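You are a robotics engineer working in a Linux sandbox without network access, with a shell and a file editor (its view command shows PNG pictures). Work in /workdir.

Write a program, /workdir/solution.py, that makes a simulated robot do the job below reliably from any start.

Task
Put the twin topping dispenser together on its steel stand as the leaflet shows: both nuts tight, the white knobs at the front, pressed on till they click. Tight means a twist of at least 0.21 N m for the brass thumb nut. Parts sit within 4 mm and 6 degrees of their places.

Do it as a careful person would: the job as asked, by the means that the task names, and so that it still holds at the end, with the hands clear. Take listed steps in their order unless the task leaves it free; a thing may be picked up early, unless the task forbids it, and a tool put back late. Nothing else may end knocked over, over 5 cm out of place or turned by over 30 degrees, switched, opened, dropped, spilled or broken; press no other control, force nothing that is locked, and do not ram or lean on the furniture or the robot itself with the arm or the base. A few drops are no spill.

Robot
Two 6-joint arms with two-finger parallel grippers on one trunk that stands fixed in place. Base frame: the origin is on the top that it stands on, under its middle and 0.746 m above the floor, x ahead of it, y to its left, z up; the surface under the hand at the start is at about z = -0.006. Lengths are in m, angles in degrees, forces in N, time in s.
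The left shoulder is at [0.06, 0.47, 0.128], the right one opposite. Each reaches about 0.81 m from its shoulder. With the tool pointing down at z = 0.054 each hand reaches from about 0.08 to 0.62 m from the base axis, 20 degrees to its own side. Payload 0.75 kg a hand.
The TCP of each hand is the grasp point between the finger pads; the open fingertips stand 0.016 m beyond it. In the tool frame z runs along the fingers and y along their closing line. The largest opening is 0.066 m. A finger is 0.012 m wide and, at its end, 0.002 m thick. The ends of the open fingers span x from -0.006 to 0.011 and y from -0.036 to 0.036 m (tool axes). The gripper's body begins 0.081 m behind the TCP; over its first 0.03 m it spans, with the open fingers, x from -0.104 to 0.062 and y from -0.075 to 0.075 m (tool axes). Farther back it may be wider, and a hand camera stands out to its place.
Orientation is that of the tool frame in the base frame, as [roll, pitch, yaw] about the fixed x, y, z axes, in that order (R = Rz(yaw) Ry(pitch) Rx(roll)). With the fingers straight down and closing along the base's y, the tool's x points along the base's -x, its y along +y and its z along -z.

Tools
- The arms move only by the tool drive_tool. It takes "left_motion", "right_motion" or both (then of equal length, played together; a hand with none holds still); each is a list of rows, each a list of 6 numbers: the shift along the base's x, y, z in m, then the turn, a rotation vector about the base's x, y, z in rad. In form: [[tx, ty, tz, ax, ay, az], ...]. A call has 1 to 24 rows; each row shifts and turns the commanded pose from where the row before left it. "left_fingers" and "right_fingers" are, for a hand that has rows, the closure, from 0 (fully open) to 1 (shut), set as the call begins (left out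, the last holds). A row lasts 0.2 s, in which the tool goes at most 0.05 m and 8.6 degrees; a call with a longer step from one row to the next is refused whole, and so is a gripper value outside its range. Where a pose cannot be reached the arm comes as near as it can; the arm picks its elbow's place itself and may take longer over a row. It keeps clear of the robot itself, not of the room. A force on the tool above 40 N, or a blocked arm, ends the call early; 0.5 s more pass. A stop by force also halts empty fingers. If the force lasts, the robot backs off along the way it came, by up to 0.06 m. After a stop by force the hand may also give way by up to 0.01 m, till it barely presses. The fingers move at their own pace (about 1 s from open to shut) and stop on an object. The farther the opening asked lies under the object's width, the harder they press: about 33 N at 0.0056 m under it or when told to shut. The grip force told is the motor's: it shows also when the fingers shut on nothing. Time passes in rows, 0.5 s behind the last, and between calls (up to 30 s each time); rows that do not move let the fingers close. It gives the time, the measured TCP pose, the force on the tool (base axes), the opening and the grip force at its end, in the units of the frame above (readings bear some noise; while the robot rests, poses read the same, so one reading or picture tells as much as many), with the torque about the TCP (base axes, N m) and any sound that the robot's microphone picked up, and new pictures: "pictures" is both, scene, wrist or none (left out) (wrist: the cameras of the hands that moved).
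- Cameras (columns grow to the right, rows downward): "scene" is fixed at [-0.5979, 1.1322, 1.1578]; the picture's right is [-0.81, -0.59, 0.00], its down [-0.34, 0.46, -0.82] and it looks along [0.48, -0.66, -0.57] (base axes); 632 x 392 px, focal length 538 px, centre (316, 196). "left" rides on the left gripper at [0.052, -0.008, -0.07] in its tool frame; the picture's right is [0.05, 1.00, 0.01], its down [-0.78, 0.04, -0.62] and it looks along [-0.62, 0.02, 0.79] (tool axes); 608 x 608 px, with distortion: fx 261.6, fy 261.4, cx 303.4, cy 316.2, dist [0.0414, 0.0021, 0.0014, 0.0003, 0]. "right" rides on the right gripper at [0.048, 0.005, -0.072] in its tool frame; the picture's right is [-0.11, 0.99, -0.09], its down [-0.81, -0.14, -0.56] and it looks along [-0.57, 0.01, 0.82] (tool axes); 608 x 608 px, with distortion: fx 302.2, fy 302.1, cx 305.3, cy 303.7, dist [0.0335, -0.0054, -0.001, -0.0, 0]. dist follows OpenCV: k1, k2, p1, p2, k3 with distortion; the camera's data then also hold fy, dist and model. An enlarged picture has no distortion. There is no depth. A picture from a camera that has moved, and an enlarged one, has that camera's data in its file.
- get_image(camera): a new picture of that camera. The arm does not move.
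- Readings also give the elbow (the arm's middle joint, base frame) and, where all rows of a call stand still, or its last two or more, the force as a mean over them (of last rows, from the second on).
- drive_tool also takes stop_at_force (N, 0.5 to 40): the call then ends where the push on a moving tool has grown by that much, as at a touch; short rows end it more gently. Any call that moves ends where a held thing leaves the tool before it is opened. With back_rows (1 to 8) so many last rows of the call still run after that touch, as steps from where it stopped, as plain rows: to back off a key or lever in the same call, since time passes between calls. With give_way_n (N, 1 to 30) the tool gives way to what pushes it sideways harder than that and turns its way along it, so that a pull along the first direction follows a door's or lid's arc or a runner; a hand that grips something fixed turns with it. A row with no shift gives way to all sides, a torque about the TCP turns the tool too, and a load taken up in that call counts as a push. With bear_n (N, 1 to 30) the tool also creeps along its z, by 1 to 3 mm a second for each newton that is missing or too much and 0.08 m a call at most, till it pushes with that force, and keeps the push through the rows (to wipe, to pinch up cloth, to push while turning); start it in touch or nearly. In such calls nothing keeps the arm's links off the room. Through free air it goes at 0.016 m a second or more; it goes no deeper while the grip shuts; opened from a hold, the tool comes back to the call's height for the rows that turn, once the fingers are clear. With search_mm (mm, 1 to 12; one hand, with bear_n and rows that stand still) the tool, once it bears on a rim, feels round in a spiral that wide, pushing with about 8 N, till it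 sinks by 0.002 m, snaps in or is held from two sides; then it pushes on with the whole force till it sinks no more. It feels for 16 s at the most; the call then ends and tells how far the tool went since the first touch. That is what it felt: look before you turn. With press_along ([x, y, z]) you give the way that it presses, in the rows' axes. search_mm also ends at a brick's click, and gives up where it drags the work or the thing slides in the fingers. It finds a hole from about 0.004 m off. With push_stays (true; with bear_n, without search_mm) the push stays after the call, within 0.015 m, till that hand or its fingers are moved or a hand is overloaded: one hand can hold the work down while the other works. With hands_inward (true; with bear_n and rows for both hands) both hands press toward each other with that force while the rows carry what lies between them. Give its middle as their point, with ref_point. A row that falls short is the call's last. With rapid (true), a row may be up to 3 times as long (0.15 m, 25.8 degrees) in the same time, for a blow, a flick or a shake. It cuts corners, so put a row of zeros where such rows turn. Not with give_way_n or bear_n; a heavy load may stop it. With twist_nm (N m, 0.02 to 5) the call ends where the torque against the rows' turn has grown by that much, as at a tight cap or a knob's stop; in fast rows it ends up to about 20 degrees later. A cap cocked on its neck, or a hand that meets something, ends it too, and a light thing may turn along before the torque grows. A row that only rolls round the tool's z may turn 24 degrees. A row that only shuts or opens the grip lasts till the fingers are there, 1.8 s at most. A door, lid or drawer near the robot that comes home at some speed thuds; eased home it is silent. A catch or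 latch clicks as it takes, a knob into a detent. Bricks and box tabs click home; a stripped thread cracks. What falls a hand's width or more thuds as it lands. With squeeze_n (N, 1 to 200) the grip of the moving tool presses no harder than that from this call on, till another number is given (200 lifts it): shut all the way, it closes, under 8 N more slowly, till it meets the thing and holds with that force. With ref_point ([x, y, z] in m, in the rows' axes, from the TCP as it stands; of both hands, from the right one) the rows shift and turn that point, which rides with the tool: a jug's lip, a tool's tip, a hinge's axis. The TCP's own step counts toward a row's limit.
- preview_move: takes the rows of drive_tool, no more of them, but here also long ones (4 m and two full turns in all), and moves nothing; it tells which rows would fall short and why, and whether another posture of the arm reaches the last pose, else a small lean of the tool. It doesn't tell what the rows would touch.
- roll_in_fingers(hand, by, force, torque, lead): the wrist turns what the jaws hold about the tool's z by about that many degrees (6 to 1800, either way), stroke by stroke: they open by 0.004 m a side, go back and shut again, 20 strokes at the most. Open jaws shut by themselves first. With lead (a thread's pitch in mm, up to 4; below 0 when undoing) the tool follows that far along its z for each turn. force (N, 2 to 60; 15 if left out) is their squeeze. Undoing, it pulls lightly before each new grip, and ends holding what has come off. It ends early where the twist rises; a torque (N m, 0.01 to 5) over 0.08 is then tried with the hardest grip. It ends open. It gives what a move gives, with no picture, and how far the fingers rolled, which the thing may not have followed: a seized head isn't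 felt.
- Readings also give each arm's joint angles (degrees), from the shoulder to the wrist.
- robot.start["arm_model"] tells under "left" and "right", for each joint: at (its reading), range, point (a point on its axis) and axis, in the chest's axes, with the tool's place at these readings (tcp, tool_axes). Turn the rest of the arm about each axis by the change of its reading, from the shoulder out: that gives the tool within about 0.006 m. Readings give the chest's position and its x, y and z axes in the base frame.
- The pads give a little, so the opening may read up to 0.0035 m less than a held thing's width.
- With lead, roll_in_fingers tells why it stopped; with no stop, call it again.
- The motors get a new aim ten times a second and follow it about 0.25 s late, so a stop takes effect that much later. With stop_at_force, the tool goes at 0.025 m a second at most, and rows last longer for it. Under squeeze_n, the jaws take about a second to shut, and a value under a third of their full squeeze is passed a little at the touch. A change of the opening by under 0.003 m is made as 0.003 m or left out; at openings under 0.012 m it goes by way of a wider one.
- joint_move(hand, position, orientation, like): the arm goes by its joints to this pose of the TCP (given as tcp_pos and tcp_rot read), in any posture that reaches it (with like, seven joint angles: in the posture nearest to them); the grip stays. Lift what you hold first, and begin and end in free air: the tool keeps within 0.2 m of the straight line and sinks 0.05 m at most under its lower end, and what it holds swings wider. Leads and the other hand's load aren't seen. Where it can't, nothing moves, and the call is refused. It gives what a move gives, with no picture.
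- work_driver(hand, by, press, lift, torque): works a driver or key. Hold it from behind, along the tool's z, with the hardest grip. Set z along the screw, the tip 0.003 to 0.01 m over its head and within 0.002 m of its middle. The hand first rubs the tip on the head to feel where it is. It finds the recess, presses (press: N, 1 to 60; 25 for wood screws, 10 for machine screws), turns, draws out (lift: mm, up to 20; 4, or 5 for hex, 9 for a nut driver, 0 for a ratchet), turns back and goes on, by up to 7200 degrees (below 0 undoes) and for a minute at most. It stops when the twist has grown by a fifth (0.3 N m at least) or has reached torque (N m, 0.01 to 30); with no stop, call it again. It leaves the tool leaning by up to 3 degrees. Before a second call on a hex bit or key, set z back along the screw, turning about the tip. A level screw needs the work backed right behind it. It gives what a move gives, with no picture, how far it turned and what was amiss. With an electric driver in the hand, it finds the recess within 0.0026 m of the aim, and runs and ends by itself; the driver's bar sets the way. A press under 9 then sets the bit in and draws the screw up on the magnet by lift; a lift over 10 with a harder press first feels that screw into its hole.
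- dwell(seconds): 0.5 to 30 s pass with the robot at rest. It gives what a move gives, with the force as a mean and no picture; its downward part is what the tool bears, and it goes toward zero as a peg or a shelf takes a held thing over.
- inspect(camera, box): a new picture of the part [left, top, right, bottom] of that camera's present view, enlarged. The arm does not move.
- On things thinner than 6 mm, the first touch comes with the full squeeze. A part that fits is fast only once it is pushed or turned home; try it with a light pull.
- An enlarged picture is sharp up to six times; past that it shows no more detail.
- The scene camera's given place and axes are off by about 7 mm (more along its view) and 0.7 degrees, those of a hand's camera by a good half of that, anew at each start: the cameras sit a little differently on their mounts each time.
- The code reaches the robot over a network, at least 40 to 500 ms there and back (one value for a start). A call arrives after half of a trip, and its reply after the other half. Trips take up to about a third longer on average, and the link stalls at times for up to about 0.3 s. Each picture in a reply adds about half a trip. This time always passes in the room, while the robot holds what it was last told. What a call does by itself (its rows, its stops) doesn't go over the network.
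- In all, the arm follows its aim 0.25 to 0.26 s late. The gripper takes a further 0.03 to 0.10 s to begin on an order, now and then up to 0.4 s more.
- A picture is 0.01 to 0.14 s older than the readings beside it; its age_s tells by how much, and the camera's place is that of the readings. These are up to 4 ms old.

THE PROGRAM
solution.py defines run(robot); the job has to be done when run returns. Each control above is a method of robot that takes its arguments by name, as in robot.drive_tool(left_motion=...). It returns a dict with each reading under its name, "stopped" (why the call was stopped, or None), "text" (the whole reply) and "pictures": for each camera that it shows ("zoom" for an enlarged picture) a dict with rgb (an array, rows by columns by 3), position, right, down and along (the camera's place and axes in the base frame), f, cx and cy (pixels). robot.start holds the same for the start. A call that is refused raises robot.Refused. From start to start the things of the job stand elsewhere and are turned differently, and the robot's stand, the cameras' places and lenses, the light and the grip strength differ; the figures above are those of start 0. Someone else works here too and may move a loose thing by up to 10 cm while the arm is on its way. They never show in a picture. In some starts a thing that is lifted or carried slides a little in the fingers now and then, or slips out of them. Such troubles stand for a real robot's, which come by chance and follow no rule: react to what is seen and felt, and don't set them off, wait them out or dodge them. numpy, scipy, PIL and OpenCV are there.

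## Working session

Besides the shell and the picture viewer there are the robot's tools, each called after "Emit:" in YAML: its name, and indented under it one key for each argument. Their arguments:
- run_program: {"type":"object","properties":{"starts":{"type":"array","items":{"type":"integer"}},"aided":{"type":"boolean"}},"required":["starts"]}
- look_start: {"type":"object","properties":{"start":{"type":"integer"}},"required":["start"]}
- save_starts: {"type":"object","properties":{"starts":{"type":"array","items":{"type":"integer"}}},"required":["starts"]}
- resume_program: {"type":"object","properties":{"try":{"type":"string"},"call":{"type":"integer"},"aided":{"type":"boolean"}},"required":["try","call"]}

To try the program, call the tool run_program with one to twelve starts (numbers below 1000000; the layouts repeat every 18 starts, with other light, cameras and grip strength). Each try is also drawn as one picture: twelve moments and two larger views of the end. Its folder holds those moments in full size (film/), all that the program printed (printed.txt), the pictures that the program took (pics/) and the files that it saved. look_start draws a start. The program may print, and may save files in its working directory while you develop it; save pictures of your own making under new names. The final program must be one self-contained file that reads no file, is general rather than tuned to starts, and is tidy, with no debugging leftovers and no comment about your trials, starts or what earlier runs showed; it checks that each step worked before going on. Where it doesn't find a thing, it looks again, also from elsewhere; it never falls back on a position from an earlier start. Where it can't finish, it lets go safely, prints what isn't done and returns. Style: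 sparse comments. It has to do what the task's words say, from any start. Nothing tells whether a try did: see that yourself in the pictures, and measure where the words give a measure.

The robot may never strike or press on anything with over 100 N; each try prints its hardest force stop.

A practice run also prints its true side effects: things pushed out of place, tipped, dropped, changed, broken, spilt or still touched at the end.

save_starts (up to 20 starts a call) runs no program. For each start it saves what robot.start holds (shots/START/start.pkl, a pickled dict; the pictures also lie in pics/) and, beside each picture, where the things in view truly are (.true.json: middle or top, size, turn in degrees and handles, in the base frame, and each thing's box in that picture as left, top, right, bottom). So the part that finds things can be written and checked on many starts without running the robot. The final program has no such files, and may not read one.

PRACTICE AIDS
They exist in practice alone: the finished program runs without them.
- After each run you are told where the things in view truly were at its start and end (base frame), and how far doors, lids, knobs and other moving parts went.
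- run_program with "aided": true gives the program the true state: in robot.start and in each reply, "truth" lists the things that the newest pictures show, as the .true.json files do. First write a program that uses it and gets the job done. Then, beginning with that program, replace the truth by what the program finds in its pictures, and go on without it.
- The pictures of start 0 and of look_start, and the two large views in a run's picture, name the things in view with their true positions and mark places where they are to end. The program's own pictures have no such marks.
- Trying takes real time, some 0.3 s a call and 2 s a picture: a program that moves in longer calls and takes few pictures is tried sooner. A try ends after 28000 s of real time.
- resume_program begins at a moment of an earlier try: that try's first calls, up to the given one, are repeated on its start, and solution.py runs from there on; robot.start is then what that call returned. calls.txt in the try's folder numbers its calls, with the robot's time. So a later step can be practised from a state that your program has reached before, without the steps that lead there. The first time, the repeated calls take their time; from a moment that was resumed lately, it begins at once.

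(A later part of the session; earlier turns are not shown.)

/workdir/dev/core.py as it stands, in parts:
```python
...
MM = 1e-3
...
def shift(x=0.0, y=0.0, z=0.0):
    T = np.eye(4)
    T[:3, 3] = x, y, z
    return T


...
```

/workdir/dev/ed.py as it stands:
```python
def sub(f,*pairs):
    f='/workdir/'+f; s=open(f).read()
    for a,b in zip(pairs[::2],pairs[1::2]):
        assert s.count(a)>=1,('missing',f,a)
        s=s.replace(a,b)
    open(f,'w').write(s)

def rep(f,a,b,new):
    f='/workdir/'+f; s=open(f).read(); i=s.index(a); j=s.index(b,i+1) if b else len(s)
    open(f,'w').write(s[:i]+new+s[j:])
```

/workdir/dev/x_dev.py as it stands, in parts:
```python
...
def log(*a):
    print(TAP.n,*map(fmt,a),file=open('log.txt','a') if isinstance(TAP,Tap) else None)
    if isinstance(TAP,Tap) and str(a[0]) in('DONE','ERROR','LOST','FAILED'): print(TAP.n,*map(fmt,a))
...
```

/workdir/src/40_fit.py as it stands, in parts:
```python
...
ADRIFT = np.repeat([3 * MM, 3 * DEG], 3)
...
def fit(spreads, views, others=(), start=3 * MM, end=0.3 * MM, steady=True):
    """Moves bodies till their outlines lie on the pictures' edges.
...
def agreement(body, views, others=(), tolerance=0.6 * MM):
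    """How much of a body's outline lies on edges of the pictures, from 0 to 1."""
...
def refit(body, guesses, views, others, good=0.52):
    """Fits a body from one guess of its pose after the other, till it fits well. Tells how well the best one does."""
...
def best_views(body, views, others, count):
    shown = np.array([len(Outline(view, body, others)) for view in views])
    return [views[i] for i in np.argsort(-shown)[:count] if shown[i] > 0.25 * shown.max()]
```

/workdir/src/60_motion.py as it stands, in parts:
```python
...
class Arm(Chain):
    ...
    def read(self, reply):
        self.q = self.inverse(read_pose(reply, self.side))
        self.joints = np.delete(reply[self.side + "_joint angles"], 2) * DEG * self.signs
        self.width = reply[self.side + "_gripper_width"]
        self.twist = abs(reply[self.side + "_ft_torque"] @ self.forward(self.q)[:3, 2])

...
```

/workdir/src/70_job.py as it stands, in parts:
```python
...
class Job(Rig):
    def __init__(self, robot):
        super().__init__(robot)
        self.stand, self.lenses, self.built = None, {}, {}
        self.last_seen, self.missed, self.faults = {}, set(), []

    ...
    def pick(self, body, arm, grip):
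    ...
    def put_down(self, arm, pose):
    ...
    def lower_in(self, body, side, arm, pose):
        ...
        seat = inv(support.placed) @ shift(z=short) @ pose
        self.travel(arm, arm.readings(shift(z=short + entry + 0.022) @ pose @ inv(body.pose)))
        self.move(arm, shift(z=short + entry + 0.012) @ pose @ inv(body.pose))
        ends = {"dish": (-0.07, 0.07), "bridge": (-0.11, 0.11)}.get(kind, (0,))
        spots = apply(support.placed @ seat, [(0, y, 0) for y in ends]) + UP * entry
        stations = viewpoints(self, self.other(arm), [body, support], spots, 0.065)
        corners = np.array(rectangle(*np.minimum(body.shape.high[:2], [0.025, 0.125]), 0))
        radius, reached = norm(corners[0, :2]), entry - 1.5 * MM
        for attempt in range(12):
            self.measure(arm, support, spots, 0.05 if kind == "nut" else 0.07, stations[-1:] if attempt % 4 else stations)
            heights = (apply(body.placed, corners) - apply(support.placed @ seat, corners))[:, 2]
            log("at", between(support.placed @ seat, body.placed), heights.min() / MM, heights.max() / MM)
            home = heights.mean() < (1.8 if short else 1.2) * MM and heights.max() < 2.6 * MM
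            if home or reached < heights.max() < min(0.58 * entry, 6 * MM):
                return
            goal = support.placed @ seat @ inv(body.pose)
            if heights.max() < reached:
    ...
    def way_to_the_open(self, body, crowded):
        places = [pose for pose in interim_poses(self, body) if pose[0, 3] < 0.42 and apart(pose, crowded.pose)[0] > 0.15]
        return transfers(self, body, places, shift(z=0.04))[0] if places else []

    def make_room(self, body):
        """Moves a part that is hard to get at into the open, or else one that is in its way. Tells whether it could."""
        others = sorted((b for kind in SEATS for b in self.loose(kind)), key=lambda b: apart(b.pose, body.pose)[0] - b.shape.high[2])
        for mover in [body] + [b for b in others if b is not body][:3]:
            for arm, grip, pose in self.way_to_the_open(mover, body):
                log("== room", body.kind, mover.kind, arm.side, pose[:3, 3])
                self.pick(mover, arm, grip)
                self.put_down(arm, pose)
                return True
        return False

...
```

```bash
cd /workdir && cat src/40_fit.py src/65_plan.py
```

```text
# ---------------------------------------------------------------- fitting shapes to edges

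class Body:
    """A shape with a pose: in the base frame or, while an arm or another body holds it, in that one's frame."""

    def __init__(self, kind, shape, pose):
        self.kind, self.shape, self.pose = kind, shape, pose
        self.holder, self.agreement = None, 0.0

    @property
    def placed(self):
        return self.holder.placed @ self.pose if self.holder else self.pose

    @property
    def middle(self):
        return apply(self.placed, self.shape.middle)

    @property
    def fallen(self):
        return bool(self.placed[2, 2] < 0.9)

    def frame(self, view):
        return self.holder.pose_in(view) if self.holder else np.eye(4)

    def pose_in(self, view):
        return self.frame(view) @ self.pose

    def hand_to(self, holder):
        self.pose, self.holder = inv(holder.placed) @ self.placed if holder else self.placed, holder

    def stack(self):
        """This body and those that it rests on."""
        return [self] + (self.holder.stack() if isinstance(self.holder, Body) else [])


def hidden(eye, points, blockers):
    """Which points lie behind one of the (shape, pose) pairs."""
    out = np.zeros(len(points), bool)
    rays = points - eye
    for shape, pose in blockers:
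        middle = apply(pose, shape.middle) - eye
        nearest = np.clip(rays @ middle / np.sum(rays * rays, 1), 0, 1)[:, None] * rays
        near = np.flatnonzero(~out & (norm(nearest - middle) < shape.radius))
        if len(near):
            back = inv(pose)
            out[near] = shape.hides(apply(back, eye), apply(back, points[near])).any(1)
    return out


class Outline:
    """The edge points of a body that a view shows, and the picture's edges beside each."""

    def __init__(self, view, body, others=(), gap=3.5):
        self.view, self.body = view, body
        shape, pose = body.shape, body.pose_in(view)
        eye = apply(inv(pose), view.eye)
        index = shape.facing(eye)
        points = apply(pose, shape.points[index])
        pixels = view.project(points)
        along = view.project(apply(pose, shape.points[index] + shape.tangents[index] * 1e-4)) - pixels
        run = np.cumsum(norm(along) * shape.lengths[index] / 1e-4) // gap
        keep = np.flatnonzero((np.diff(run, prepend=-1) > 0) & view.shows(pixels, 5))
        if len(keep):
            keep = keep[sample(view.fingers, pixels[None, keep])[0] == 0]
            keep = keep[~shape.hides(eye, shape.points[index[keep]]).any(1)]
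            blockers = [(b.shape, b.pose_in(view)) for b in others if b is not body] + view.links
            keep = keep[~hidden(view.eye, points[keep], blockers)]
        self.index, self.pixels, self.along = index[keep], pixels[keep], unit(along[keep])
        self.across = self.along[:, ::-1] * [1, -1]
        self.pixel_size = view.pixel_size(apply(pose, shape.middle))

    def __len__(self):
        return len(self.index)

    def search(self, reach):
        """Finds the edges within so many pixels: their offsets across the outline, and their clearness from 0 to 1."""
        steps = np.arange(-reach - 2, reach + 3)
        spots = (self.pixels[:, None, None] + self.along[:, None, None] * np.arange(-2.4, 3, 1.6)[:, None, None]
                 + self.across[:, None, None] * steps[:, None])
        strips = sample(self.view.tones, spots.reshape(len(self), -1, 2)).reshape(len(self), 4, -1, 3).mean(1)
        slope = norm(strips[:, 2:] - strips[:, :-2])
        before, here, after = slope[:, :-2], slope[:, 1:-1], slope[:, 2:]
        strongest = cv2.dilate(slope, np.ones((1, 7)))[:, 1:-1]
        peak = (here > before) & (here >= after) & (here > 0.3 * strongest)
        strength = np.maximum(here - self.view.grain, 0) * peak
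        self.clearness = strength / (strength + 2 * self.view.grain + 4)
        self.offsets = steps[2:-2] + np.clip(vertex_offset(before, here, after), -0.5, 0.5)
        return self

    def points(self):
        return apply(self.body.pose_in(self.view), self.body.shape.points[self.index])

    def misses(self, tolerance):
        """Each point's distance to its likeliest edge, in pixels, and that edge's weight."""
        moved = np.sum((self.view.project(self.points()) - self.pixels) * self.across, 1)
        gaps = self.offsets - moved[:, None]
        likely = self.clearness * np.exp(-0.5 * (gaps / tolerance) ** 2)
        best = np.arange(len(self)), likely.argmax(1)
        return gaps[best], likely[best]

    def gradients(self):
        points = self.points()
        moved = self.view.project(points[:, None] + np.eye(3) * 1e-5) - self.view.project(points)[:, None]
        return np.sum(moved * self.across[:, None], 2) / 1e-5


VIEW_SPREAD = np.repeat([0.7 * MM, 0.12 * DEG], 3)
ADRIFT = np.repeat([3 * MM, 3 * DEG], 3)
LYING = np.array([20 * MM, 20 * MM, 0.7 * MM, 0.05 * DEG, 0.05 * DEG, 20 * DEG])


def fit(spreads, views, others=(), start=3 * MM, end=0.3 * MM, steady=True):
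    """Moves bodies till their outlines lie on the pictures' edges.

    Each body is tied to its present pose by its spread, given in the base frame. Unless the views are steady they are
    corrected as well, which makes the bodies' poses exact relative to each other.
    """
    bodies = list(spreads)
    stations = {}
    for view in views:
        stations.setdefault(view.joints[view.arm].round(3).tobytes(), []).append(view)
    stiffness = np.concatenate(list(spreads.values()) + [VIEW_SPREAD * (1e-3 if steady else 1)] * len(stations)) ** -2
    state = np.zeros(len(stiffness))
    for tolerance in np.geomspace(start, end, int(np.log2(start / end) * 1.3) + 2):
        outlines = []
        for (j, station), body in itertools.product(enumerate(stations.values(), len(bodies)), bodies):
            stack = [b for b in body.stack() if b in spreads]
            columns = np.concatenate([6 * i + np.arange(6) for i in [j, *map(bodies.index, stack)]])
            for outline in filter(None, (Outline(view, body, others) for view in station)):
                width = np.clip(tolerance / outline.pixel_size, 0.8, 16)
                outlines.append((outline.search(int(3 * width) + 2), width, stack, columns))
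        for _ in range(4):
            normal, pull = np.diag(stiffness), -stiffness * state
            for outline, width, stack, columns in outlines:
                view, points, slope = outline.view, outline.points(), outline.gradients()
                miss, weight = outline.misses(width)
                pivots = [view.eye] + [b.pose_in(view)[:3, 3] for b in stack]
                effect = np.hstack([np.c_[slope, np.cross(points - pivot, slope)] for pivot in pivots])
                effect[:, :6] *= -1
                weighted = effect.T * weight / (1.5 * width) ** 2
                normal[np.ix_(columns, columns)] += weighted @ effect
                pull[columns] += weighted @ miss
            steps = np.linalg.solve(normal, pull)
            state += steps
            steps = steps.reshape(-1, 6)
            for body, step in zip(bodies, steps):
                pose = body.pose_in(views[-1])
                axis = pose[:3, :3] @ ROUND_ABOUT.get(body.kind, (0, 0, 0))
                step[3:] -= axis * (axis @ step[3:])
                body.pose = inv(body.frame(views[-1])) @ stepped(pose, step)
            for station, step in zip(stations.values(), steps[len(bodies):]):
                for view in station:
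                    view.pose = stepped(view.pose, step)


def agreement(body, views, others=(), tolerance=0.6 * MM):
    """How much of a body's outline lies on edges of the pictures, from 0 to 1."""
    weights = [np.zeros(15)]
    for outline in filter(None, (Outline(view, body, others) for view in views)):
        width = np.clip(tolerance / outline.pixel_size, 0.9, 4)
        weights.append(outline.search(int(3 * width)).misses(width)[1])
    return np.concatenate(weights).mean()


def refit(body, guesses, views, others, good=0.52):
    """Fits a body from one guess of its pose after the other, till it fits well. Tells how well the best one does."""
    results = []
    for body.pose in guesses:
        fit({body: ADRIFT}, views, others, 3.5 * MM, 0.5 * MM)
        results.append((agreement(body, views, others, 0.8 * MM), body.pose))
        if results[-1][0] > good:
            break
    score, body.pose = max(results, key=lambda result: result[0])
    log("refit", [round(r[0], 2) for r in results]) if len(results) > 1 else None
    return score


def best_views(body, views, others, count):
    shown = np.array([len(Outline(view, body, others)) for view in views])
    return [views[i] for i in np.argsort(-shown)[:count] if shown[i] > 0.25 * shown.max()]
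# ---------------------------------------------------------------- choosing grips and viewpoints

# where the pads meet a part, the angle of the closing line to its y, its width there, how far
# from the fingertips it lies, and how much less that grip is liked
HOLDS = {"dish": [((0, y, 15), 90, 56, 8, abs(y) / 15) for y in (0, -28, 28, -55, 55)]
         + [((x, y, 14), 90, 3, 8, 4 + abs(y) / 15) for x in (-26.5, 26.5) for y in (0, -45, 45)]
         + [((0, y, 14), 0, 3, 8, 8) for y in (-83.5, 83.5)],
         "bridge": [((0, 0, 4), 90, 56, 9, 0), ((0, 0, 4), 90, 56, 2.5, 12)],
         "nut": [((0, 0, 10), across, 30, 7, 0) for across in range(0, 180, 20)],
         "chute": [((0, 0, 38), 90, 46, 10, 0), ((0, 0, 40), 0, 56, 12, 0.5)],
         "wheel": [((-1, 0, 19), 0, 24.3, 9, 0), ((0, 0, 15), 90, 36, 7.5, 14)],
         "hopper": [((x, 0, 106), 0, 56, 12, abs(x) / 80) for x in (0, -24, 24)]
         + [((x, 0, 116), 90, 3, 10, 7) for x in (-46.5, 46.5)],
         "knob": [((-1, 0, 0), 0, 34.4, 8, 0), ((0, 0, 0), 90, 26, 9, 2)],
         "lid": [((0, 0, 21.5), 0, 12, 6.5, 0), ((0, 0, 21.5), 90, 37, 6.5, 0.3)]}
FALLEN_HOLDS = {"nut": [((0, 0, 5), across, 30, 6.5, 0) for across in range(0, 180, 45)],
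                "hopper": [((0, y, 13), 90, 53, 8, 3) for y in (-18, 18)]}
HALF_TURN = [np.eye(4), turn(z=np.pi)]


class Grip:
    """A pose of the tool in a part's frame."""

    def __init__(self, shape, pose, width, cost):
        self.pose, self.width, self.cost = pose, width, cost
        points = apply(inv(pose), shape.points)
        self.depth = FINGERTIP - points[np.abs(points[:, 0]) < 0.025, 2].min()

    def lowest(self, poses):
        """How low the hand reaches when the part has these poses."""
        corners = np.concatenate([apply(T, shape.corners) for shape, T in hand_bodies(self.pose, self.width)])
        return (poses[:, 2, :3] @ corners.T).min(1) + poses[:, 2, 3]

    def opening(self, play):
        return min(self.width + play, OPENING)

    def backed(self, gap):
        """The pose drawn back till the fingertips are this far from the part."""
        return self.pose @ shift(z=-self.depth - gap)


@functools.lru_cache(maxsize=None)
def grips_of(kind, scale, fallen=False):
    shape, grips = shape_of(kind, scale), []
    holds, leans = HOLDS[kind] + FALLEN_HOLDS.get(kind, []) * fallen, range(-180, 180, 15) if fallen else range(-70, 71, 10)
    for (point, across, width, depth, cost), flip, lean in itertools.product(holds, (0, 180), leans):
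        pose = (shift(*np.multiply(point, MM * scale)) @ turn(z=(across + flip) * DEG) @ turn(y=-lean * DEG) @ DOWN
                @ shift(0 if kind == "nut" else -2 * MM, 0, depth * scale * MM - FINGERTIP))
        hand = hand_bodies(pose, (width * scale + 4) * MM)
        if all(gap_between(piece, (shape, np.eye(4)), MM) > 0.8 * MM for piece in hand):
            grips.append(Grip(shape, pose, width * MM * scale, cost + (lean / 60) ** 2))
    return grips


def same_poses(kind):
    """The turns of a part that make no difference in its seat."""
    if kind in ("wheel", "knob"):
        return [turn(x=angle * DEG) for angle in range(0, 360, 15)]
    return [turn(z=angle * DEG) for angle in range(0, 360, 20)] if kind == "nut" else HALF_TURN


def free_spots(rig, body, radius, count=12):
    """Places on the table with room for a body, spread apart."""
    grid = level_grid(rig.table + 0.008, 0.02, (0.08, 0.52), (-0.48, 0.49)).reshape(-1, 3)
    room = np.full(len(grid), 0.07)
    for shape, pose in rig.fixtures + rig.rests + [(b.shape, b.placed) for b in rig.bodies if b is not body]:
        corners = apply(pose, shape.corners)
        sides = ConvexHull(corners[:, :2]).equations
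        room = np.minimum(room, (grid[:, :2] @ sides[:, :2].T + sides[:, 2]).max(1) - radius)
    chosen = []
    while len(chosen) < count and room.max() > 0.005:
        chosen.append(grid[np.argmax(room - 0.01 * norm(grid - [0.27, 0, 0]))])
        room[norm(grid - chosen[-1]) < 0.11] = 0
    return [spot[:2] for spot in chosen]


def interim_poses(rig, body):
    """Where a body can be put down to be taken anew."""
    lies = [lying(body.shape, *way) for way in [(0, 0)] + TUMBLED.get(body.kind, []) * body.fallen]
    radius = max(norm(apply(lie, body.shape.corners)[:, :2]).max() for lie in lies)
    return [shift(*spot, rig.table) @ turn(z=angle * DEG) @ lie
            for spot in free_spots(rig, body, radius) for lie in lies for angle in range(0, 360, 30)]


def lifted(tool):
    """Tool poses drawn up from the table and a little back."""
    raised = tool.copy()
    raised[..., :3, 3] += 0.04 * unit(UP - tool[..., :3, 2])
    return raised


def levered(rig, body):
    """The pose into which a knob is levered out of its rest, if it is wedged lengthwise between the rails."""
    if body.kind == "knob" and rig.knob_rest:
        along, across, below = apply(inv(body.pose), rig.knob_rest.pose[:3, 3])
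        if 0.025 < abs(along) < 0.048 and abs(across) < 0.015 and below < body.shape.low[2] - 2 * MM:
            pivot = shift(np.sign(along) * body.shape.high[0], 0, body.shape.low[2])
            return shift(z=-2 * MM) @ body.pose @ pivot @ turn(y=np.sign(along) * 30 * DEG) @ inv(pivot)


def crowding(rig, arm, body, tools, width):
    """How tight the room is for a hand that works on a body in these poses; infinite if there is none."""
    skip, cost = (body, rig.other(arm)), 0
    for q in map(arm.readings, tools):
        fingers = rig.clearance(arm, q, width, skip, pieces=slice(2), enough=3 * MM)
        rest = rig.clearance(arm, q, width, skip, pieces=slice(2, 4), enough=20 * MM)
        if fingers < 0.8 * MM or rest < 5 * MM or arm.kept_out(q, width):
            return np.inf
        cost = max(cost, 2 - fingers / (3 * MM) - rest / (20 * MM))
    return cost


Transfer = collections.namedtuple("Transfer", "arm grip pose")


def transfers(rig, body, seats, approach):
    """The cheapest chain of transfers that brings a body to one of the seats, and its cost."""
    grips = grips_of(body.kind, rig.scale, body.fallen)
    hands = list(itertools.product(rig.arms, grips))
    poses = np.array([body.placed] * 2 + seats + interim_poses(rig, body))
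    count, seated = len(poses), slice(2, 2 + len(seats))
    tools = poses[:, None, None] @ [(g.pose, g.pose, g.backed(0.03)) for g in grips]
    tools = np.moveaxis(tools, 2, 0)
    tools[1] = lifted(tools[0])
    tools[1, seated] = approach @ tools[0, seated]
    freed = levered(rig, body)
    if freed is not None:
        tools[1, 0] = freed @ [g.pose for g in grips]
    dislike = np.transpose([np.where(g.lowest(poses) > rig.table + 0.8 * MM, 1 + g.cost / 2, np.inf) for g in grips])
    costs = np.concatenate([arm.strain(tools).max(0) + dislike for arm in rig.arms], 1)
    for failed in rig.setbacks:
        costs += np.tile(3 * np.exp(-np.sum(((tools[0] - failed) / [0.6, 0.6, 0.6, 0.025]) ** 2, (2, 3))), 2)
    if body.kind == "nut":
        costs[seated, [g.pose[2, 2] > -0.999 for _, g in hands]] = np.inf
    if body.kind == "knob":
        levers = np.array([norm(apply(inv(seats[0]), arm.shoulder)[1:]) for arm, _ in hands])
        costs[seated] += 80 * np.maximum(levers - 0.47, 0) + [4 * (1 - g.pose[0, 2]) ** 2 for _, g in hands]
        by_ends = np.array([abs(g.pose[0, 1]) > 0.5 for _, g in hands])
        costs[seated, by_ends] = costs[0, ~by_ends & (freed is not None)] = np.inf
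    # nodes: the body's pose, the end, the other poses, then each arm with each grip
    lengths = np.zeros((count + len(hands),) * 2)
    lengths[:count, count:] = np.where(costs < np.inf, costs, 0)
    lengths[count:, 2:count] = lengths[2:count, count:].T
    lengths[seated] = np.arange(len(lengths)) == 1

    @functools.lru_cache(maxsize=None)
    def extra(pose, hand):
        if pose == 1:
            return 0
        arm, grip = hands[hand - count]
        width = grip.opening(7 * MM if 0 < pose < seated.stop else 12 * MM)
        passed = [*poses[pose] @ [grip.pose, grip.backed(0.02)]] + ([] if pose or freed is None else [freed @ grip.pose])
        return crowding(rig, arm, body, passed, width)

    way, cost = lazy_shortest(csr_matrix(lengths), lambda *leg: extra(*sorted(leg)))
    return [Transfer(*hands[hand - count], poses[pose]) for hand, pose in zip(way[1:-1:2], way[2::2])], cost


def resting_pose(rig, arm):
    """Where an arm can lay aside what it holds: on a free spot, or else where it was taken from."""
    poses = np.reshape(interim_poses(rig, arm.held), (-1, 4, 4))
    tools = poses[:, None] @ [arm.grip.pose, arm.grip.backed(0.03)]
    costs = np.maximum(arm.strain(tools), arm.strain(lifted(tools))).max(1)
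    for i in np.argsort(costs):
        if costs[i] < np.inf and crowding(rig, arm, arm.held, tools[i], arm.grip.opening(7 * MM)) < np.inf:
            return poses[i]
    return arm.taken_from


def steadying_grip(rig, arm, body, pushed):
    """The grip on a body that leaves the other arm room, both where it is and at the joint angles it pushes toward."""
    other, options = rig.other(arm), []
    for grip in grips_of(body.kind, rig.scale):
        tools = body.placed @ [grip.pose, grip.backed(0.03)]
        cost = arm.strain(tools).max() + grip.cost / 2 + 15 * (tools[0] - body.placed)[0, 3]
        if cost < np.inf:
            own = robot_bodies(arm, arm.readings(tools[0]), OPENING)
            now, ahead = (min(gap_between(a, b, 0.04) for a in own for b in robot_bodies(other, q, other.width))
                          for q in (other.q, pushed))
            if now > 0.015:
                options.append((cost - 40 * ahead + crowding(rig, arm, body, tools, OPENING), grip))
    cost, grip = min(options, key=lambda option: option[0], default=(np.inf, None))
    return grip if cost < np.inf else None


def aimed(arm, eye, point):
    """The tool's pose that puts its camera at the eye, with the point in view clear of the fingers."""
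    frames = []
    for sight, up in ((unit(point - eye), [0, 0, 1]), (unit(np.array([-0.2, 0, 1])), [-1, 0, 0])):
        side = unit(np.cross(up, sight))
        frames.append(np.c_[side, np.cross(sight, side), sight])
    tool = shift(*eye)
    tool[:3, :3] = frames[0] @ frames[1].T
    return tool @ shift(*-arm.mount[:3, 3])


def sights(rig, arm, point, distance, rises):
    """The directions from which an arm can look at a point of the table, each with its joint angles."""
    for bearing, rise in itertools.product(range(0, 360, 30), rises):
        sight = direction(bearing * DEG, rise * DEG)
        tool = aimed(arm, point + distance * sight, point)
        if arm.strain(tool) < np.inf and rig.clearance(arm, arm.readings(tool), skip=[rig.other(arm)]) >= 0.03:
            yield sight, arm.readings(tool)


def viewpoints(rig, arm, bodies, spots, radius, count=2):
    """Joint angles from which an arm's camera sees most of these bodies around the spots, from differing sides."""
    middle, other, options = np.mean(spots, 0), rig.other(arm), []
    blockers = [(b.shape, b.placed) for b in rig.bodies] + robot_bodies(other, other.q, other.width)
    groups = []
    for body, spot in itertools.product(bodies, spots):
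        points = apply(body.placed, body.shape.points)
        points = points[norm(points - spot) < radius]
        groups += [points[::len(points) // 70 + 1]] * bool(len(points))
    for bearing, rise in itertools.product(np.arange(30, 200, 15) * DEG * arm.out, np.array([12, 25, 40, 55]) * DEG):
        sight = direction(bearing, rise)
        for distance in (0.22, 0.27, 0.33):
            tool = aimed(arm, middle + distance * sight, middle)
            if arm.strain(tool) < np.inf and tool[2, 3] > 0.16 and rig.clearance(arm, arm.readings(tool), enough=0.04) > 0.035:
                seen = [np.mean(~hidden(middle + distance * sight, points, blockers)) + 0.02 for points in groups]
                options.append((np.exp(np.mean(np.log(seen))) / np.sqrt(distance), sight, arm.readings(tool)))
                break
    chosen = []
    while options and len(chosen) < count:
        chosen.append(max(options, key=lambda o: o[0] * np.prod([norm(np.cross(o[1], c[1])) for c in chosen])))
    return [q for _, _, q in chosen[::-1]]
```

```bash
cd /workdir && cat > /tmp/e.py <<'EOF'
exec(open('/workdir/dev/ed.py').read())
rep('src/40_fit.py','def refit(','def best_views(','''def refit(body, guesses, views, others, good=0.52):
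    """Fits a body from one guess of its pose after the other, till it fits well. Tells how well the best one does."""
    results = []

    def attempt(guess):
        body.pose = guess
        fit({body: ADRIFT}, views, others, 3.5 * MM, 0.5 * MM)
        results.append((agreement(body, views, others, 0.8 * MM), body.pose))
        return max(results, key=lambda result: result[0])

    for guess in guesses:
        score, body.pose = attempt(guess)
        if score > good:
            break
    # most of the dish's outline fits as well when it is shifted lengthwise
    for guess in [body.pose @ shift(y=y * MM) for y in (-7, 7) if body.kind == "dish"]:
        score, body.pose = attempt(guess)
    log("refit", [round(r[0], 2) for r in results]) if len(results) > 1 else None
    return score


''')
sub('src/70_job.py','for attempt in range(12):','for attempt in range(20):',
 'self.last_seen, self.missed, self.faults = {}, set(), []','self.last_seen, self.missed, self.moved_aside, self.faults = {}, set(), set(), []',
 '''        for mover in [body] + [b for b in others if b is not body][:3]:
            for arm, grip, pose in self.way_to_the_open(mover, body):
                log("== room", body.kind, mover.kind, arm.side, pose[:3, 3])
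                self.pick(mover, arm, grip)
                self.put_down(arm, pose)
''','''        for mover in [body] + [b for b in others if b is not body][:3]:
            for arm, grip, pose in [] if mover in self.moved_aside else self.way_to_the_open(mover, body):
                log("== room", body.kind, mover.kind, arm.side, pose[:3, 3])
                self.pick(mover, arm, grip)
                self.put_down(arm, pose)
                self.moved_aside.add(mover)
''')
EOF
python3 /tmp/e.py; cat src/60_motion.py
```

```text
# ---------------------------------------------------------------- moving the arms

OPENING = 0.066
FINGERTIP = 0.016
PARKED = (0.32, 0.44, 0.27, 10)
TRAVEL_FLOOR = 0.125
# ways out of a pose: up, back toward the shoulder, and round it
DETOURS = [(0.04, 0, 0), (0.09, 0, 0), (0.16, 0, 0), (0.24, 0.03, 0), (0.03, 0.08, 0), (0.1, 0.15, 0)]
ROWS_PER_CALL = 24
STILL = [0.0] * 6
ROW_LIMIT = np.array([0.045, 7.5 * DEG])
FRICTION_LAG = np.array([0.11, 0.5, 0.3, 0.03, 0.06, 0.03]) * DEG
STICKY = np.array([False, True, True, False, False, False])
STIFFNESS = np.array([65, 400, 340, 117, 110, 16])
GRAVITY_LAG = np.array([0, -0.58, -0.24, 0, -0.33, 0]) * DEG


class Arm(Chain):
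    """One arm's present state."""

    def __init__(self, side, start):
        super().__init__(side, start)
        self.held, self.grip, self.held_width, self.taken_from = None, None, 0.0, None
        self.rising = np.zeros(6, bool)
        self.read(start)
        self.reset_aim()

    def read(self, reply):
        self.q = self.inverse(read_pose(reply, self.side))
        self.joints = np.delete(reply[self.side + "_joint angles"], 2) * DEG * self.signs
        self.width = reply[self.side + "_gripper_width"]
        self.twist = abs(reply[self.side + "_ft_torque"] @ self.forward(self.q)[:3, 2])

    def kept_out(self, q, width):
        zone = KEEP_OUT, shift(*self.shoulder[:2])
        return any(gap_between(piece, zone, MM) < 0 for piece in hand_bodies(self.forward(q), width))

    @property
    def tool(self):
        return self.actual(self.q)

    placed = tool

    def pose_in(self, view):
        return view.tools[self]

    def take(self, body, grip):
        self.held, self.grip, self.held_width, self.taken_from = body, grip, self.width, body.placed
        body.hand_to(self)

    def let_go(self):
        body, self.held = self.held, None
        body.hand_to(None)
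        return body

    def posture(self, x, y, z, inward, pitch=0, roll=0):
        """Joint angles for a hand pose on this arm's own side, with angles in degrees."""
        lean = turn(y=-pitch * DEG) @ turn(x=-self.out * roll * DEG)
        return self.inverse(shift(x, self.out * y, z) @ turn(z=-self.out * inward * DEG) @ lean @ DOWN)

    def line(self, goal, start=None):
        """Joint angles along a straight way of the tool."""
        start = self.tool if start is None else start
        count = int(max(np.array(apart(start, goal)) / [0.025, 6 * DEG])) + 1
        return [self.readings(stepped(start, between(start, goal) * (k + 1) / count)) for k in range(count)]

    def paced(self, path, pace):
        """The path cut into steps of one row each, eased at both ends."""
        steps = []
        for a, b in zip([self.q] + list(path), path):
            speeds = [self.jacobian(q, self.forward(q)[:3, 3]) @ (b - a) for q in np.linspace(a, b, 5)]
            count = int((norm(np.reshape(speeds, (5, 2, 3))) / ROW_LIMIT).max() / pace) + 1
            steps += list(np.linspace(a, b, count + 1)[1:])
        if len(steps) > 2:
            steps = [(self.q * 2 + steps[0]) / 3] + steps[:-1] + [(steps[-2] + 3 * steps[-1]) / 4, steps[-1]]
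        return steps + steps[-1:]

    def rows(self, steps):
        """Rows that take the joints through these readings, aiming past each by what the joint lags behind."""
        rows, q, aims = [], self.q, self.inverse(self.aim)
        for step in steps:
            moving = np.abs(step - q) > 1e-6
            self.rising = np.where(moving, step > q, self.rising)
            aims = np.where(moving, step + self.lag, aims)
            row = between(self.aim, self.forward(aims))
            row /= max(1, (norm(row.reshape(2, 3)) / ROW_LIMIT).max() / 1.1)
            rows.append(row.round(7).tolist())
            q, self.aim = step, stepped(self.aim, row)
        return rows

    def rows_to(self, aims, count):
        row = between(self.aim, self.forward(aims)) / count
        self.aim = self.forward(aims)
        return [row.tolist()] * count

    def give(self, point):
        """How far the joints must be aimed ahead for each newton with which a point is to push."""
        return (self.jacobian(self.q + self.offsets, point)[:3] / STIFFNESS).T

    def steering(self, point):
        """How the joints that run freely, the waist and the wrist, must turn to shift a point."""
        turns = np.zeros((6, 3))
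        turns[[0, 3, 4]] = np.linalg.pinv(self.jacobian(self.q + self.offsets, point)[:3, [0, 3, 4]], 0.02)
        return turns

    def correction(self, goal, point, radius):
        """Turns of the shoulder and the wrist that bring a point of the tool frame, and the heading, to the goal's.

        Also tells how far each of them shifts that point, or one at this radius from it.
        """
        here = apply(self.tool, point)
        effect = self.jacobian(self.q + self.offsets, here)[[0, 1, 2, 5]] * np.outer([1, 1, 1, radius], [0, 1, 0, 1, 1, 1])
        miss = np.r_[apply(goal, point) - here, between(self.tool, goal)[5] * radius]
        change = np.linalg.solve(effect.T @ effect + 2e-5 * np.eye(6), effect.T @ miss)
        return change, change * norm(effect.T)

    @property
    def lag(self):
        return np.where(self.rising, self.lags[1], self.lags[0])

    @property
    def at_ease(self):
        """The aims with which the arm stays where it is and presses on nothing."""
        return self.q + self.lags.mean(0)

    def bearing_down(self, push):
        """The aims with which the arm presses down, past the friction in its joints."""
        load = self.give(self.tool[:3, 3]) @ -UP * push
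        return self.at_ease + load + FRICTION_LAG * np.sign(load) * STICKY

    def learn(self, start, goal):
        """Corrects the lags by how far a move through free air fell short."""
        short = (goal - self.q) * (np.abs(goal - start) > 1e-6)
        if np.abs(short).max() > 0.7 * DEG:
            self.lags += self.inverse(self.aim) - self.q - self.lag
        else:
            self.lags += short * np.where([~self.rising, self.rising], 0.7, [0.4, 0.3, 0.4, 0.6, 0.6, 0.6])

    def reset_aim(self):
        self.lags = GRAVITY_LAG + np.outer([-1, 1], FRICTION_LAG)
        self.aim = self.forward(self.q + self.lag)


def spiral(radius, turns):
    """Points in a plane, as complex numbers, that wind out to a radius and back."""
    share = np.linspace(0, 1, 6 * turns + 1)[1:]
    return radius * np.sin(np.pi * share) ** 0.7 * np.exp(2j * np.pi * turns * share)


def gap_between(first, second, enough):
    """About how far two (shape, pose) pairs are apart, if that is less than enough."""
    gap = enough
    for (shape, pose), (other, other_pose) in ((first, second), (second, first)):
        T = inv(other_pose) @ pose
        middle = apply(T, shape.middle)
        if norm(middle - np.clip(middle, other.low, other.high)) > shape.radius + enough:
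            break
        points = apply(T, shape.sparse)
        outside = norm(points - np.clip(points, other.low, other.high))
        if outside.min() < gap:
            near = outside < gap
            gap = min(gap, np.maximum(other.depth(points[near]), np.where(outside[near] > 0, outside[near], -1)).min())
    return gap


def lazy_shortest(lengths, extra):
    """The shortest way from node 0 to node 1 and its length. What a leg costs extra is asked only when it matters."""
    asked = set()
    while True:
        total, before = dijkstra(lengths, indices=0, return_predecessors=True)
        if total[1] == np.inf:
            return [], np.inf
        way = [1]
        while way[0]:
            way.insert(0, before[way[0]])
        fresh = [leg for leg in zip(way, way[1:]) if leg not in asked]
        if not fresh:
            return way, total[1]
        for leg in fresh:
            asked.add(leg)
            lengths[leg] += extra(*leg)
            if lengths[leg] == np.inf:
                break


class Rig:
    """The robot and what it knows of the things around it."""

    def __init__(self, robot):
        self.robot, self.reply = robot, robot.start
        self.arms = [Arm(side, robot.start) for side in ("left", "right")]
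        self.table, self.scale, self.clicks = 0.0, 1.0, 0
        self.bodies, self.rests, self.setbacks, self.knob_rest = [], [], [], None
        self.fixtures = [(POLE, np.eye(4))] + [(FOOT, shift(*a.shoulder[:2])) for a in self.arms]

    def other(self, arm):
        return self.arms[arm is self.arms[0]]

    def call(self, tool, **arguments):
        try:
            self.reply = getattr(self.robot, tool)(**arguments)
        except self.robot.Refused as refusal:
            raise Failed(f"the robot refused a move: {refusal}") from refusal
        self.clicks += any(word in str(self.reply.get("heard")) for word in ("snap", "click"))
        for arm in self.arms:
            arm.read(self.reply)
            if self.reply["stopped"]:
                arm.reset_aim()
        for arm in self.arms:
            if arm.held and (arm.width < 0.5 * arm.held_width - 2 * MM or "left the tool" in str(self.reply["stopped"])):
                raise Lost(arm.let_go(), "slipped out of the fingers")
        return self.reply

    def play(self, rows, opening=None, **options):
        """Plays rows for each arm named. Tells why it was stopped, if it was."""
        count = max(map(len, rows.values()))
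        for first in range(0, count, ROWS_PER_CALL):
            for arm, own in rows.items():
                options[arm.side + "_motion"] = (own + [STILL] * count)[first:min(count, first + ROWS_PER_CALL)]
                if opening is not None:
                    options[arm.side + "_fingers"] = float(np.clip(1 - opening / OPENING, 0, 1))
            if self.call("drive_tool", **options)["stopped"]:
                break
        return self.reply["stopped"]

    def drive(self, paths, pace=0.8, touching=False, **options):
        starts = {arm: arm.q for arm in paths}
        stopped = self.play({arm: arm.rows(arm.paced(path, pace)) for arm, path in paths.items()}, **options)
        if stopped and not touching:
            raise Failed(f"an arm was stopped on its way: {stopped}")
        for arm, path in paths.items():
            if f"{arm.side} hand out of reach" in self.reply["text"]:
                arm.reset_aim()
            elif not touching:
                arm.learn(starts[arm], path[-1])

    def clearance(self, arm, q, width=None, skip=(), pieces=slice(4), enough=0.03, floor=0.0):
        """The least gap between an arm, with what it holds, and everything else."""
        moving = robot_bodies(arm, q, arm.width if width is None else width)[pieces]
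        if arm.held and arm.held not in skip:
            moving.append((arm.held.shape, arm.actual(q) @ arm.held.pose))
        other = self.other(arm)
        standing = [(b.shape, b.placed) for b in self.bodies if b not in skip and b.holder is not arm] + self.fixtures
        if other not in skip:
            standing += robot_bodies(other, other.q, other.width)
        lowest = min(apply(pose, shape.corners)[:, 2].min() for shape, pose in moving if shape is not LINK)
        gap = min(enough, lowest - self.table - floor)
        for pair in itertools.product(moving, standing):
            if gap > 0:
                gap = gap_between(*pair, gap)
        return gap

    def route(self, arm, start, goal):
        """A free path of joint angles to the goal: straight if it can be, else over or around things."""
        ends = [(arm.actual(q)[:3, 3], 0.7 * self.clearance(arm, q)) for q in (start, goal)]

        def free(q):
            point = arm.actual(q)[:3, 3]
            needed = caution * min([0.025] + [max(gap, 0) + 0.12 * norm(point - end) for end, gap in ends])
            floor = (caution == 1) * min([TRAVEL_FLOOR] + [max(1.2 * norm((point - end)[:2]) - 0.02, 0) for end, _ in ends])
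            return self.clearance(arm, q, enough=needed + MM, floor=floor) >= needed and not arm.kept_out(q, arm.width - 0.012)

        def barred(*leg):
            a, b = nodes[list(leg)]
            between_ends = np.linspace(a, b, int(np.abs(b - a) @ [30, 30, 25, 12, 12, 7]) + 3)[1:-1]
            return 0 if all(map(free, np.r_[between_ends[2::4], between_ends[::4], between_ends[1::2]])) else np.inf

        def beside(q, height, back, swing):
            T = shift(-back * np.cos(q[0]), -back * np.sin(q[0]), height) @ arm.forward(q)
            return np.clip(arm.inverse(T) + [swing, 0, 0, 0, 0, 0], JOINT_LOW + JOINT_MARGIN, JOINT_HIGH)

        scattered = np.random.default_rng(0).uniform((0.01, -0.03, -0.45), (0.22, 0.2, 0.45), (40, 3))
        for caution, count in ((1, 0), (0.7, 15), (0.4, 30), (0.2, 40)):
            stops = [arm.posture(*PARKED), arm.posture(0.3, 0.25, 0.33, 40, 25)]
            stops += [beside(q, *detour) for q in (start, goal) for detour in [*DETOURS, *scattered[:count]]]
            nodes = np.array([start, goal, *filter(free, stops)])
            way = lazy_shortest(norm((nodes[:, None] - nodes) * [1, 1, 0.8, 0.3, 0.3, 0.15]) + 0.01, barred)[0]
            if way:
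                return list(nodes[way[1:]])
        raise Failed(f"the {arm.side} arm has no free way")

    def swing(self, arm, q):
        """Moves by the joints. Unlike rows, this gives the robot its aim and its posture outright."""
        arm.reset_aim()
        aim = arm.forward(q + arm.lag)
        self.call("joint_move", hand=arm.side, position=aim[:3, 3].tolist(), like=np.insert(q * arm.signs / DEG, 2, 0).tolist(),
                  orientation=Rotation.from_matrix(aim[:3, :3]).as_euler("xyz", degrees=True).tolist())
        if not self.reply["stopped"]:
            arm.aim = aim

    def anchor(self, arm):
        """Makes sure that the rows to come start from the posture and the aim that they are reckoned from."""
        if np.abs(arm.q - arm.joints).max() > 5 * DEG:
            upright = self.route(arm, arm.joints, arm.posture(*PARKED))[0]
            for q in np.linspace(arm.joints, upright, int(np.abs(upright - arm.joints).max() / (30 * DEG)) + 2)[1:]:
                self.swing(arm, q)
        before = body.x if 0 else arm.tool, arm.q, arm.inverse(arm.aim)
        with contextlib.suppress(Failed):
            self.swing(arm, arm.q)
        log("anchor", between(before[0], arm.tool), arm.side, arm.held and arm.held.kind, (np.r_[before[1], before[2], arm.q, arm.inverse(arm.aim)] / DEG).round(2).tolist(), arm.rising.astype(int).tolist())

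    def travel(self, arm, goal, **options):
        for _ in range(3):
            self.anchor(arm)
            self.drive({arm: self.route(arm, arm.q, goal)}, 0.6 if arm.held else 0.8, **options)
            if apart(arm.tool, arm.actual(goal))[0] < 0.02:
                return
        raise Failed(f"the {arm.side} arm does not get where it should")

    def park(self, arm):
        if np.abs(arm.q - arm.posture(*PARKED)).max() > 5 * DEG:
            self.travel(arm, arm.posture(*PARKED))

    def view(self, arm):
        return View(self.robot.get_image(camera=arm.side)["pictures"][arm.side], arm, self.arms, self.reply)

    def close_view(self, arm, lens, point, radius):
        """An enlarged picture of the space around a point. The lens is any full view of that arm's camera."""
        lens = lens.seen_from(arm.tool @ arm.mount)
        pixels = lens.project(point + radius * np.r_[lens.pose[:3, :2].T, -lens.pose[:3, :2].T])
        half = np.clip(np.ptp(pixels, axis=0).max() / 2, 45, 300)
        middle = np.clip(pixels.mean(0), half, lens.size - half)
        box = [int(edge) for edge in np.r_[middle - half, middle + half]]
        return View(self.robot.inspect(camera=arm.side, box=box)["pictures"]["zoom"], arm, self.arms, self.reply)

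    def move(self, arm, goal, pace=0.4, **options):
        return self.drive({arm: arm.line(goal)}, pace, **options)

    def settle(self, arm, goal, tolerance, tries=3):
        """Corrects the whole arm till the hand lies within the tolerance of the goal."""
        points = [(0, 0, FINGERTIP), (0, 0, -0.06)]
        for _ in range(tries):
            if norm(apply(goal, points) - apply(arm.tool, points)).max() > tolerance:
                self.move(arm, goal, 0.2)

    def trim(self, arm, goal, point, radius, across=0.45 * MM, upward=np.inf):
        """Brings a point of the tool frame to the goal's within these tolerances.

        The joints stick and slip, so each is left alone once it is right.
        """
        for left in range(4, -1, -1):
            change, shifts = arm.correction(goal, point, radius)
            off = np.abs(shifts) > np.where(np.arange(6) == 1, upward, across)
            if not off.any() or not left:
                log("trim", 4 - left, shifts[3:], between(goal, arm.tool))
                return
            self.drive({arm: [arm.q + 0.85 * change * off]}, 0.1)

    def reach(self, arm, goal, upward=1.5 * MM):
        self.settle(arm, goal, 3.5 * MM, 2)
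        self.trim(arm, goal, (0, 0, 0.01), 0.02, 0.8 * MM, upward)
        if apart(arm.tool, goal)[0] > 6 * MM:
            raise Failed(f"the {arm.side} hand does not get where it should")

    def dip(self, arm, goal, point, radius):
        """Lowers a point of the tool frame to the goal's, gently and without the elbow, which sticks."""
        self.drive({arm: [arm.q + arm.correction(goal, point, radius)[0]]}, 0.06, touching=True)

    def wiggle(self, arm, point, radius):
        """Leads a point round in a level spiral, out and back, by the wrist alone."""
        effect = arm.jacobian(arm.q + arm.offsets, point)[[0, 1, 5], 3:]
        shifts = np.outer(spiral(radius, 3), [1, 1j, 0]).real
        steps = shifts @ effect @ np.linalg.inv(effect.T @ effect + 1e-3 * np.eye(3))
        self.drive({arm: list(arm.q + np.c_[0 * steps, steps])}, touching=True)

    def work_along(self, arm, point, frame, push):
        """Pushes a point lightly along the x axis of a frame while leading it round that axis."""
        steering, axes = arm.steering(point), frame[:3, :3]
        aims = np.where(steering.any(1), arm.at_ease, arm.inverse(arm.aim))
        aims += arm.give(point) @ axes[:, 0] * push
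        shifts = np.outer(spiral(3 * MM, 2), [0, 1, 1j]).real - apply(inv(frame), point) * [0, 1, 1]
        self.play({arm: [arm.rows_to(aims + steering @ axes @ step, 1)[0] for step in shifts]})

    def set_fingers(self, arm, opening, **options):
        rows = 2 + int(abs(opening - arm.width) / 0.012)
        self.drive({arm: [arm.q] * rows}, opening=opening, **options)
```

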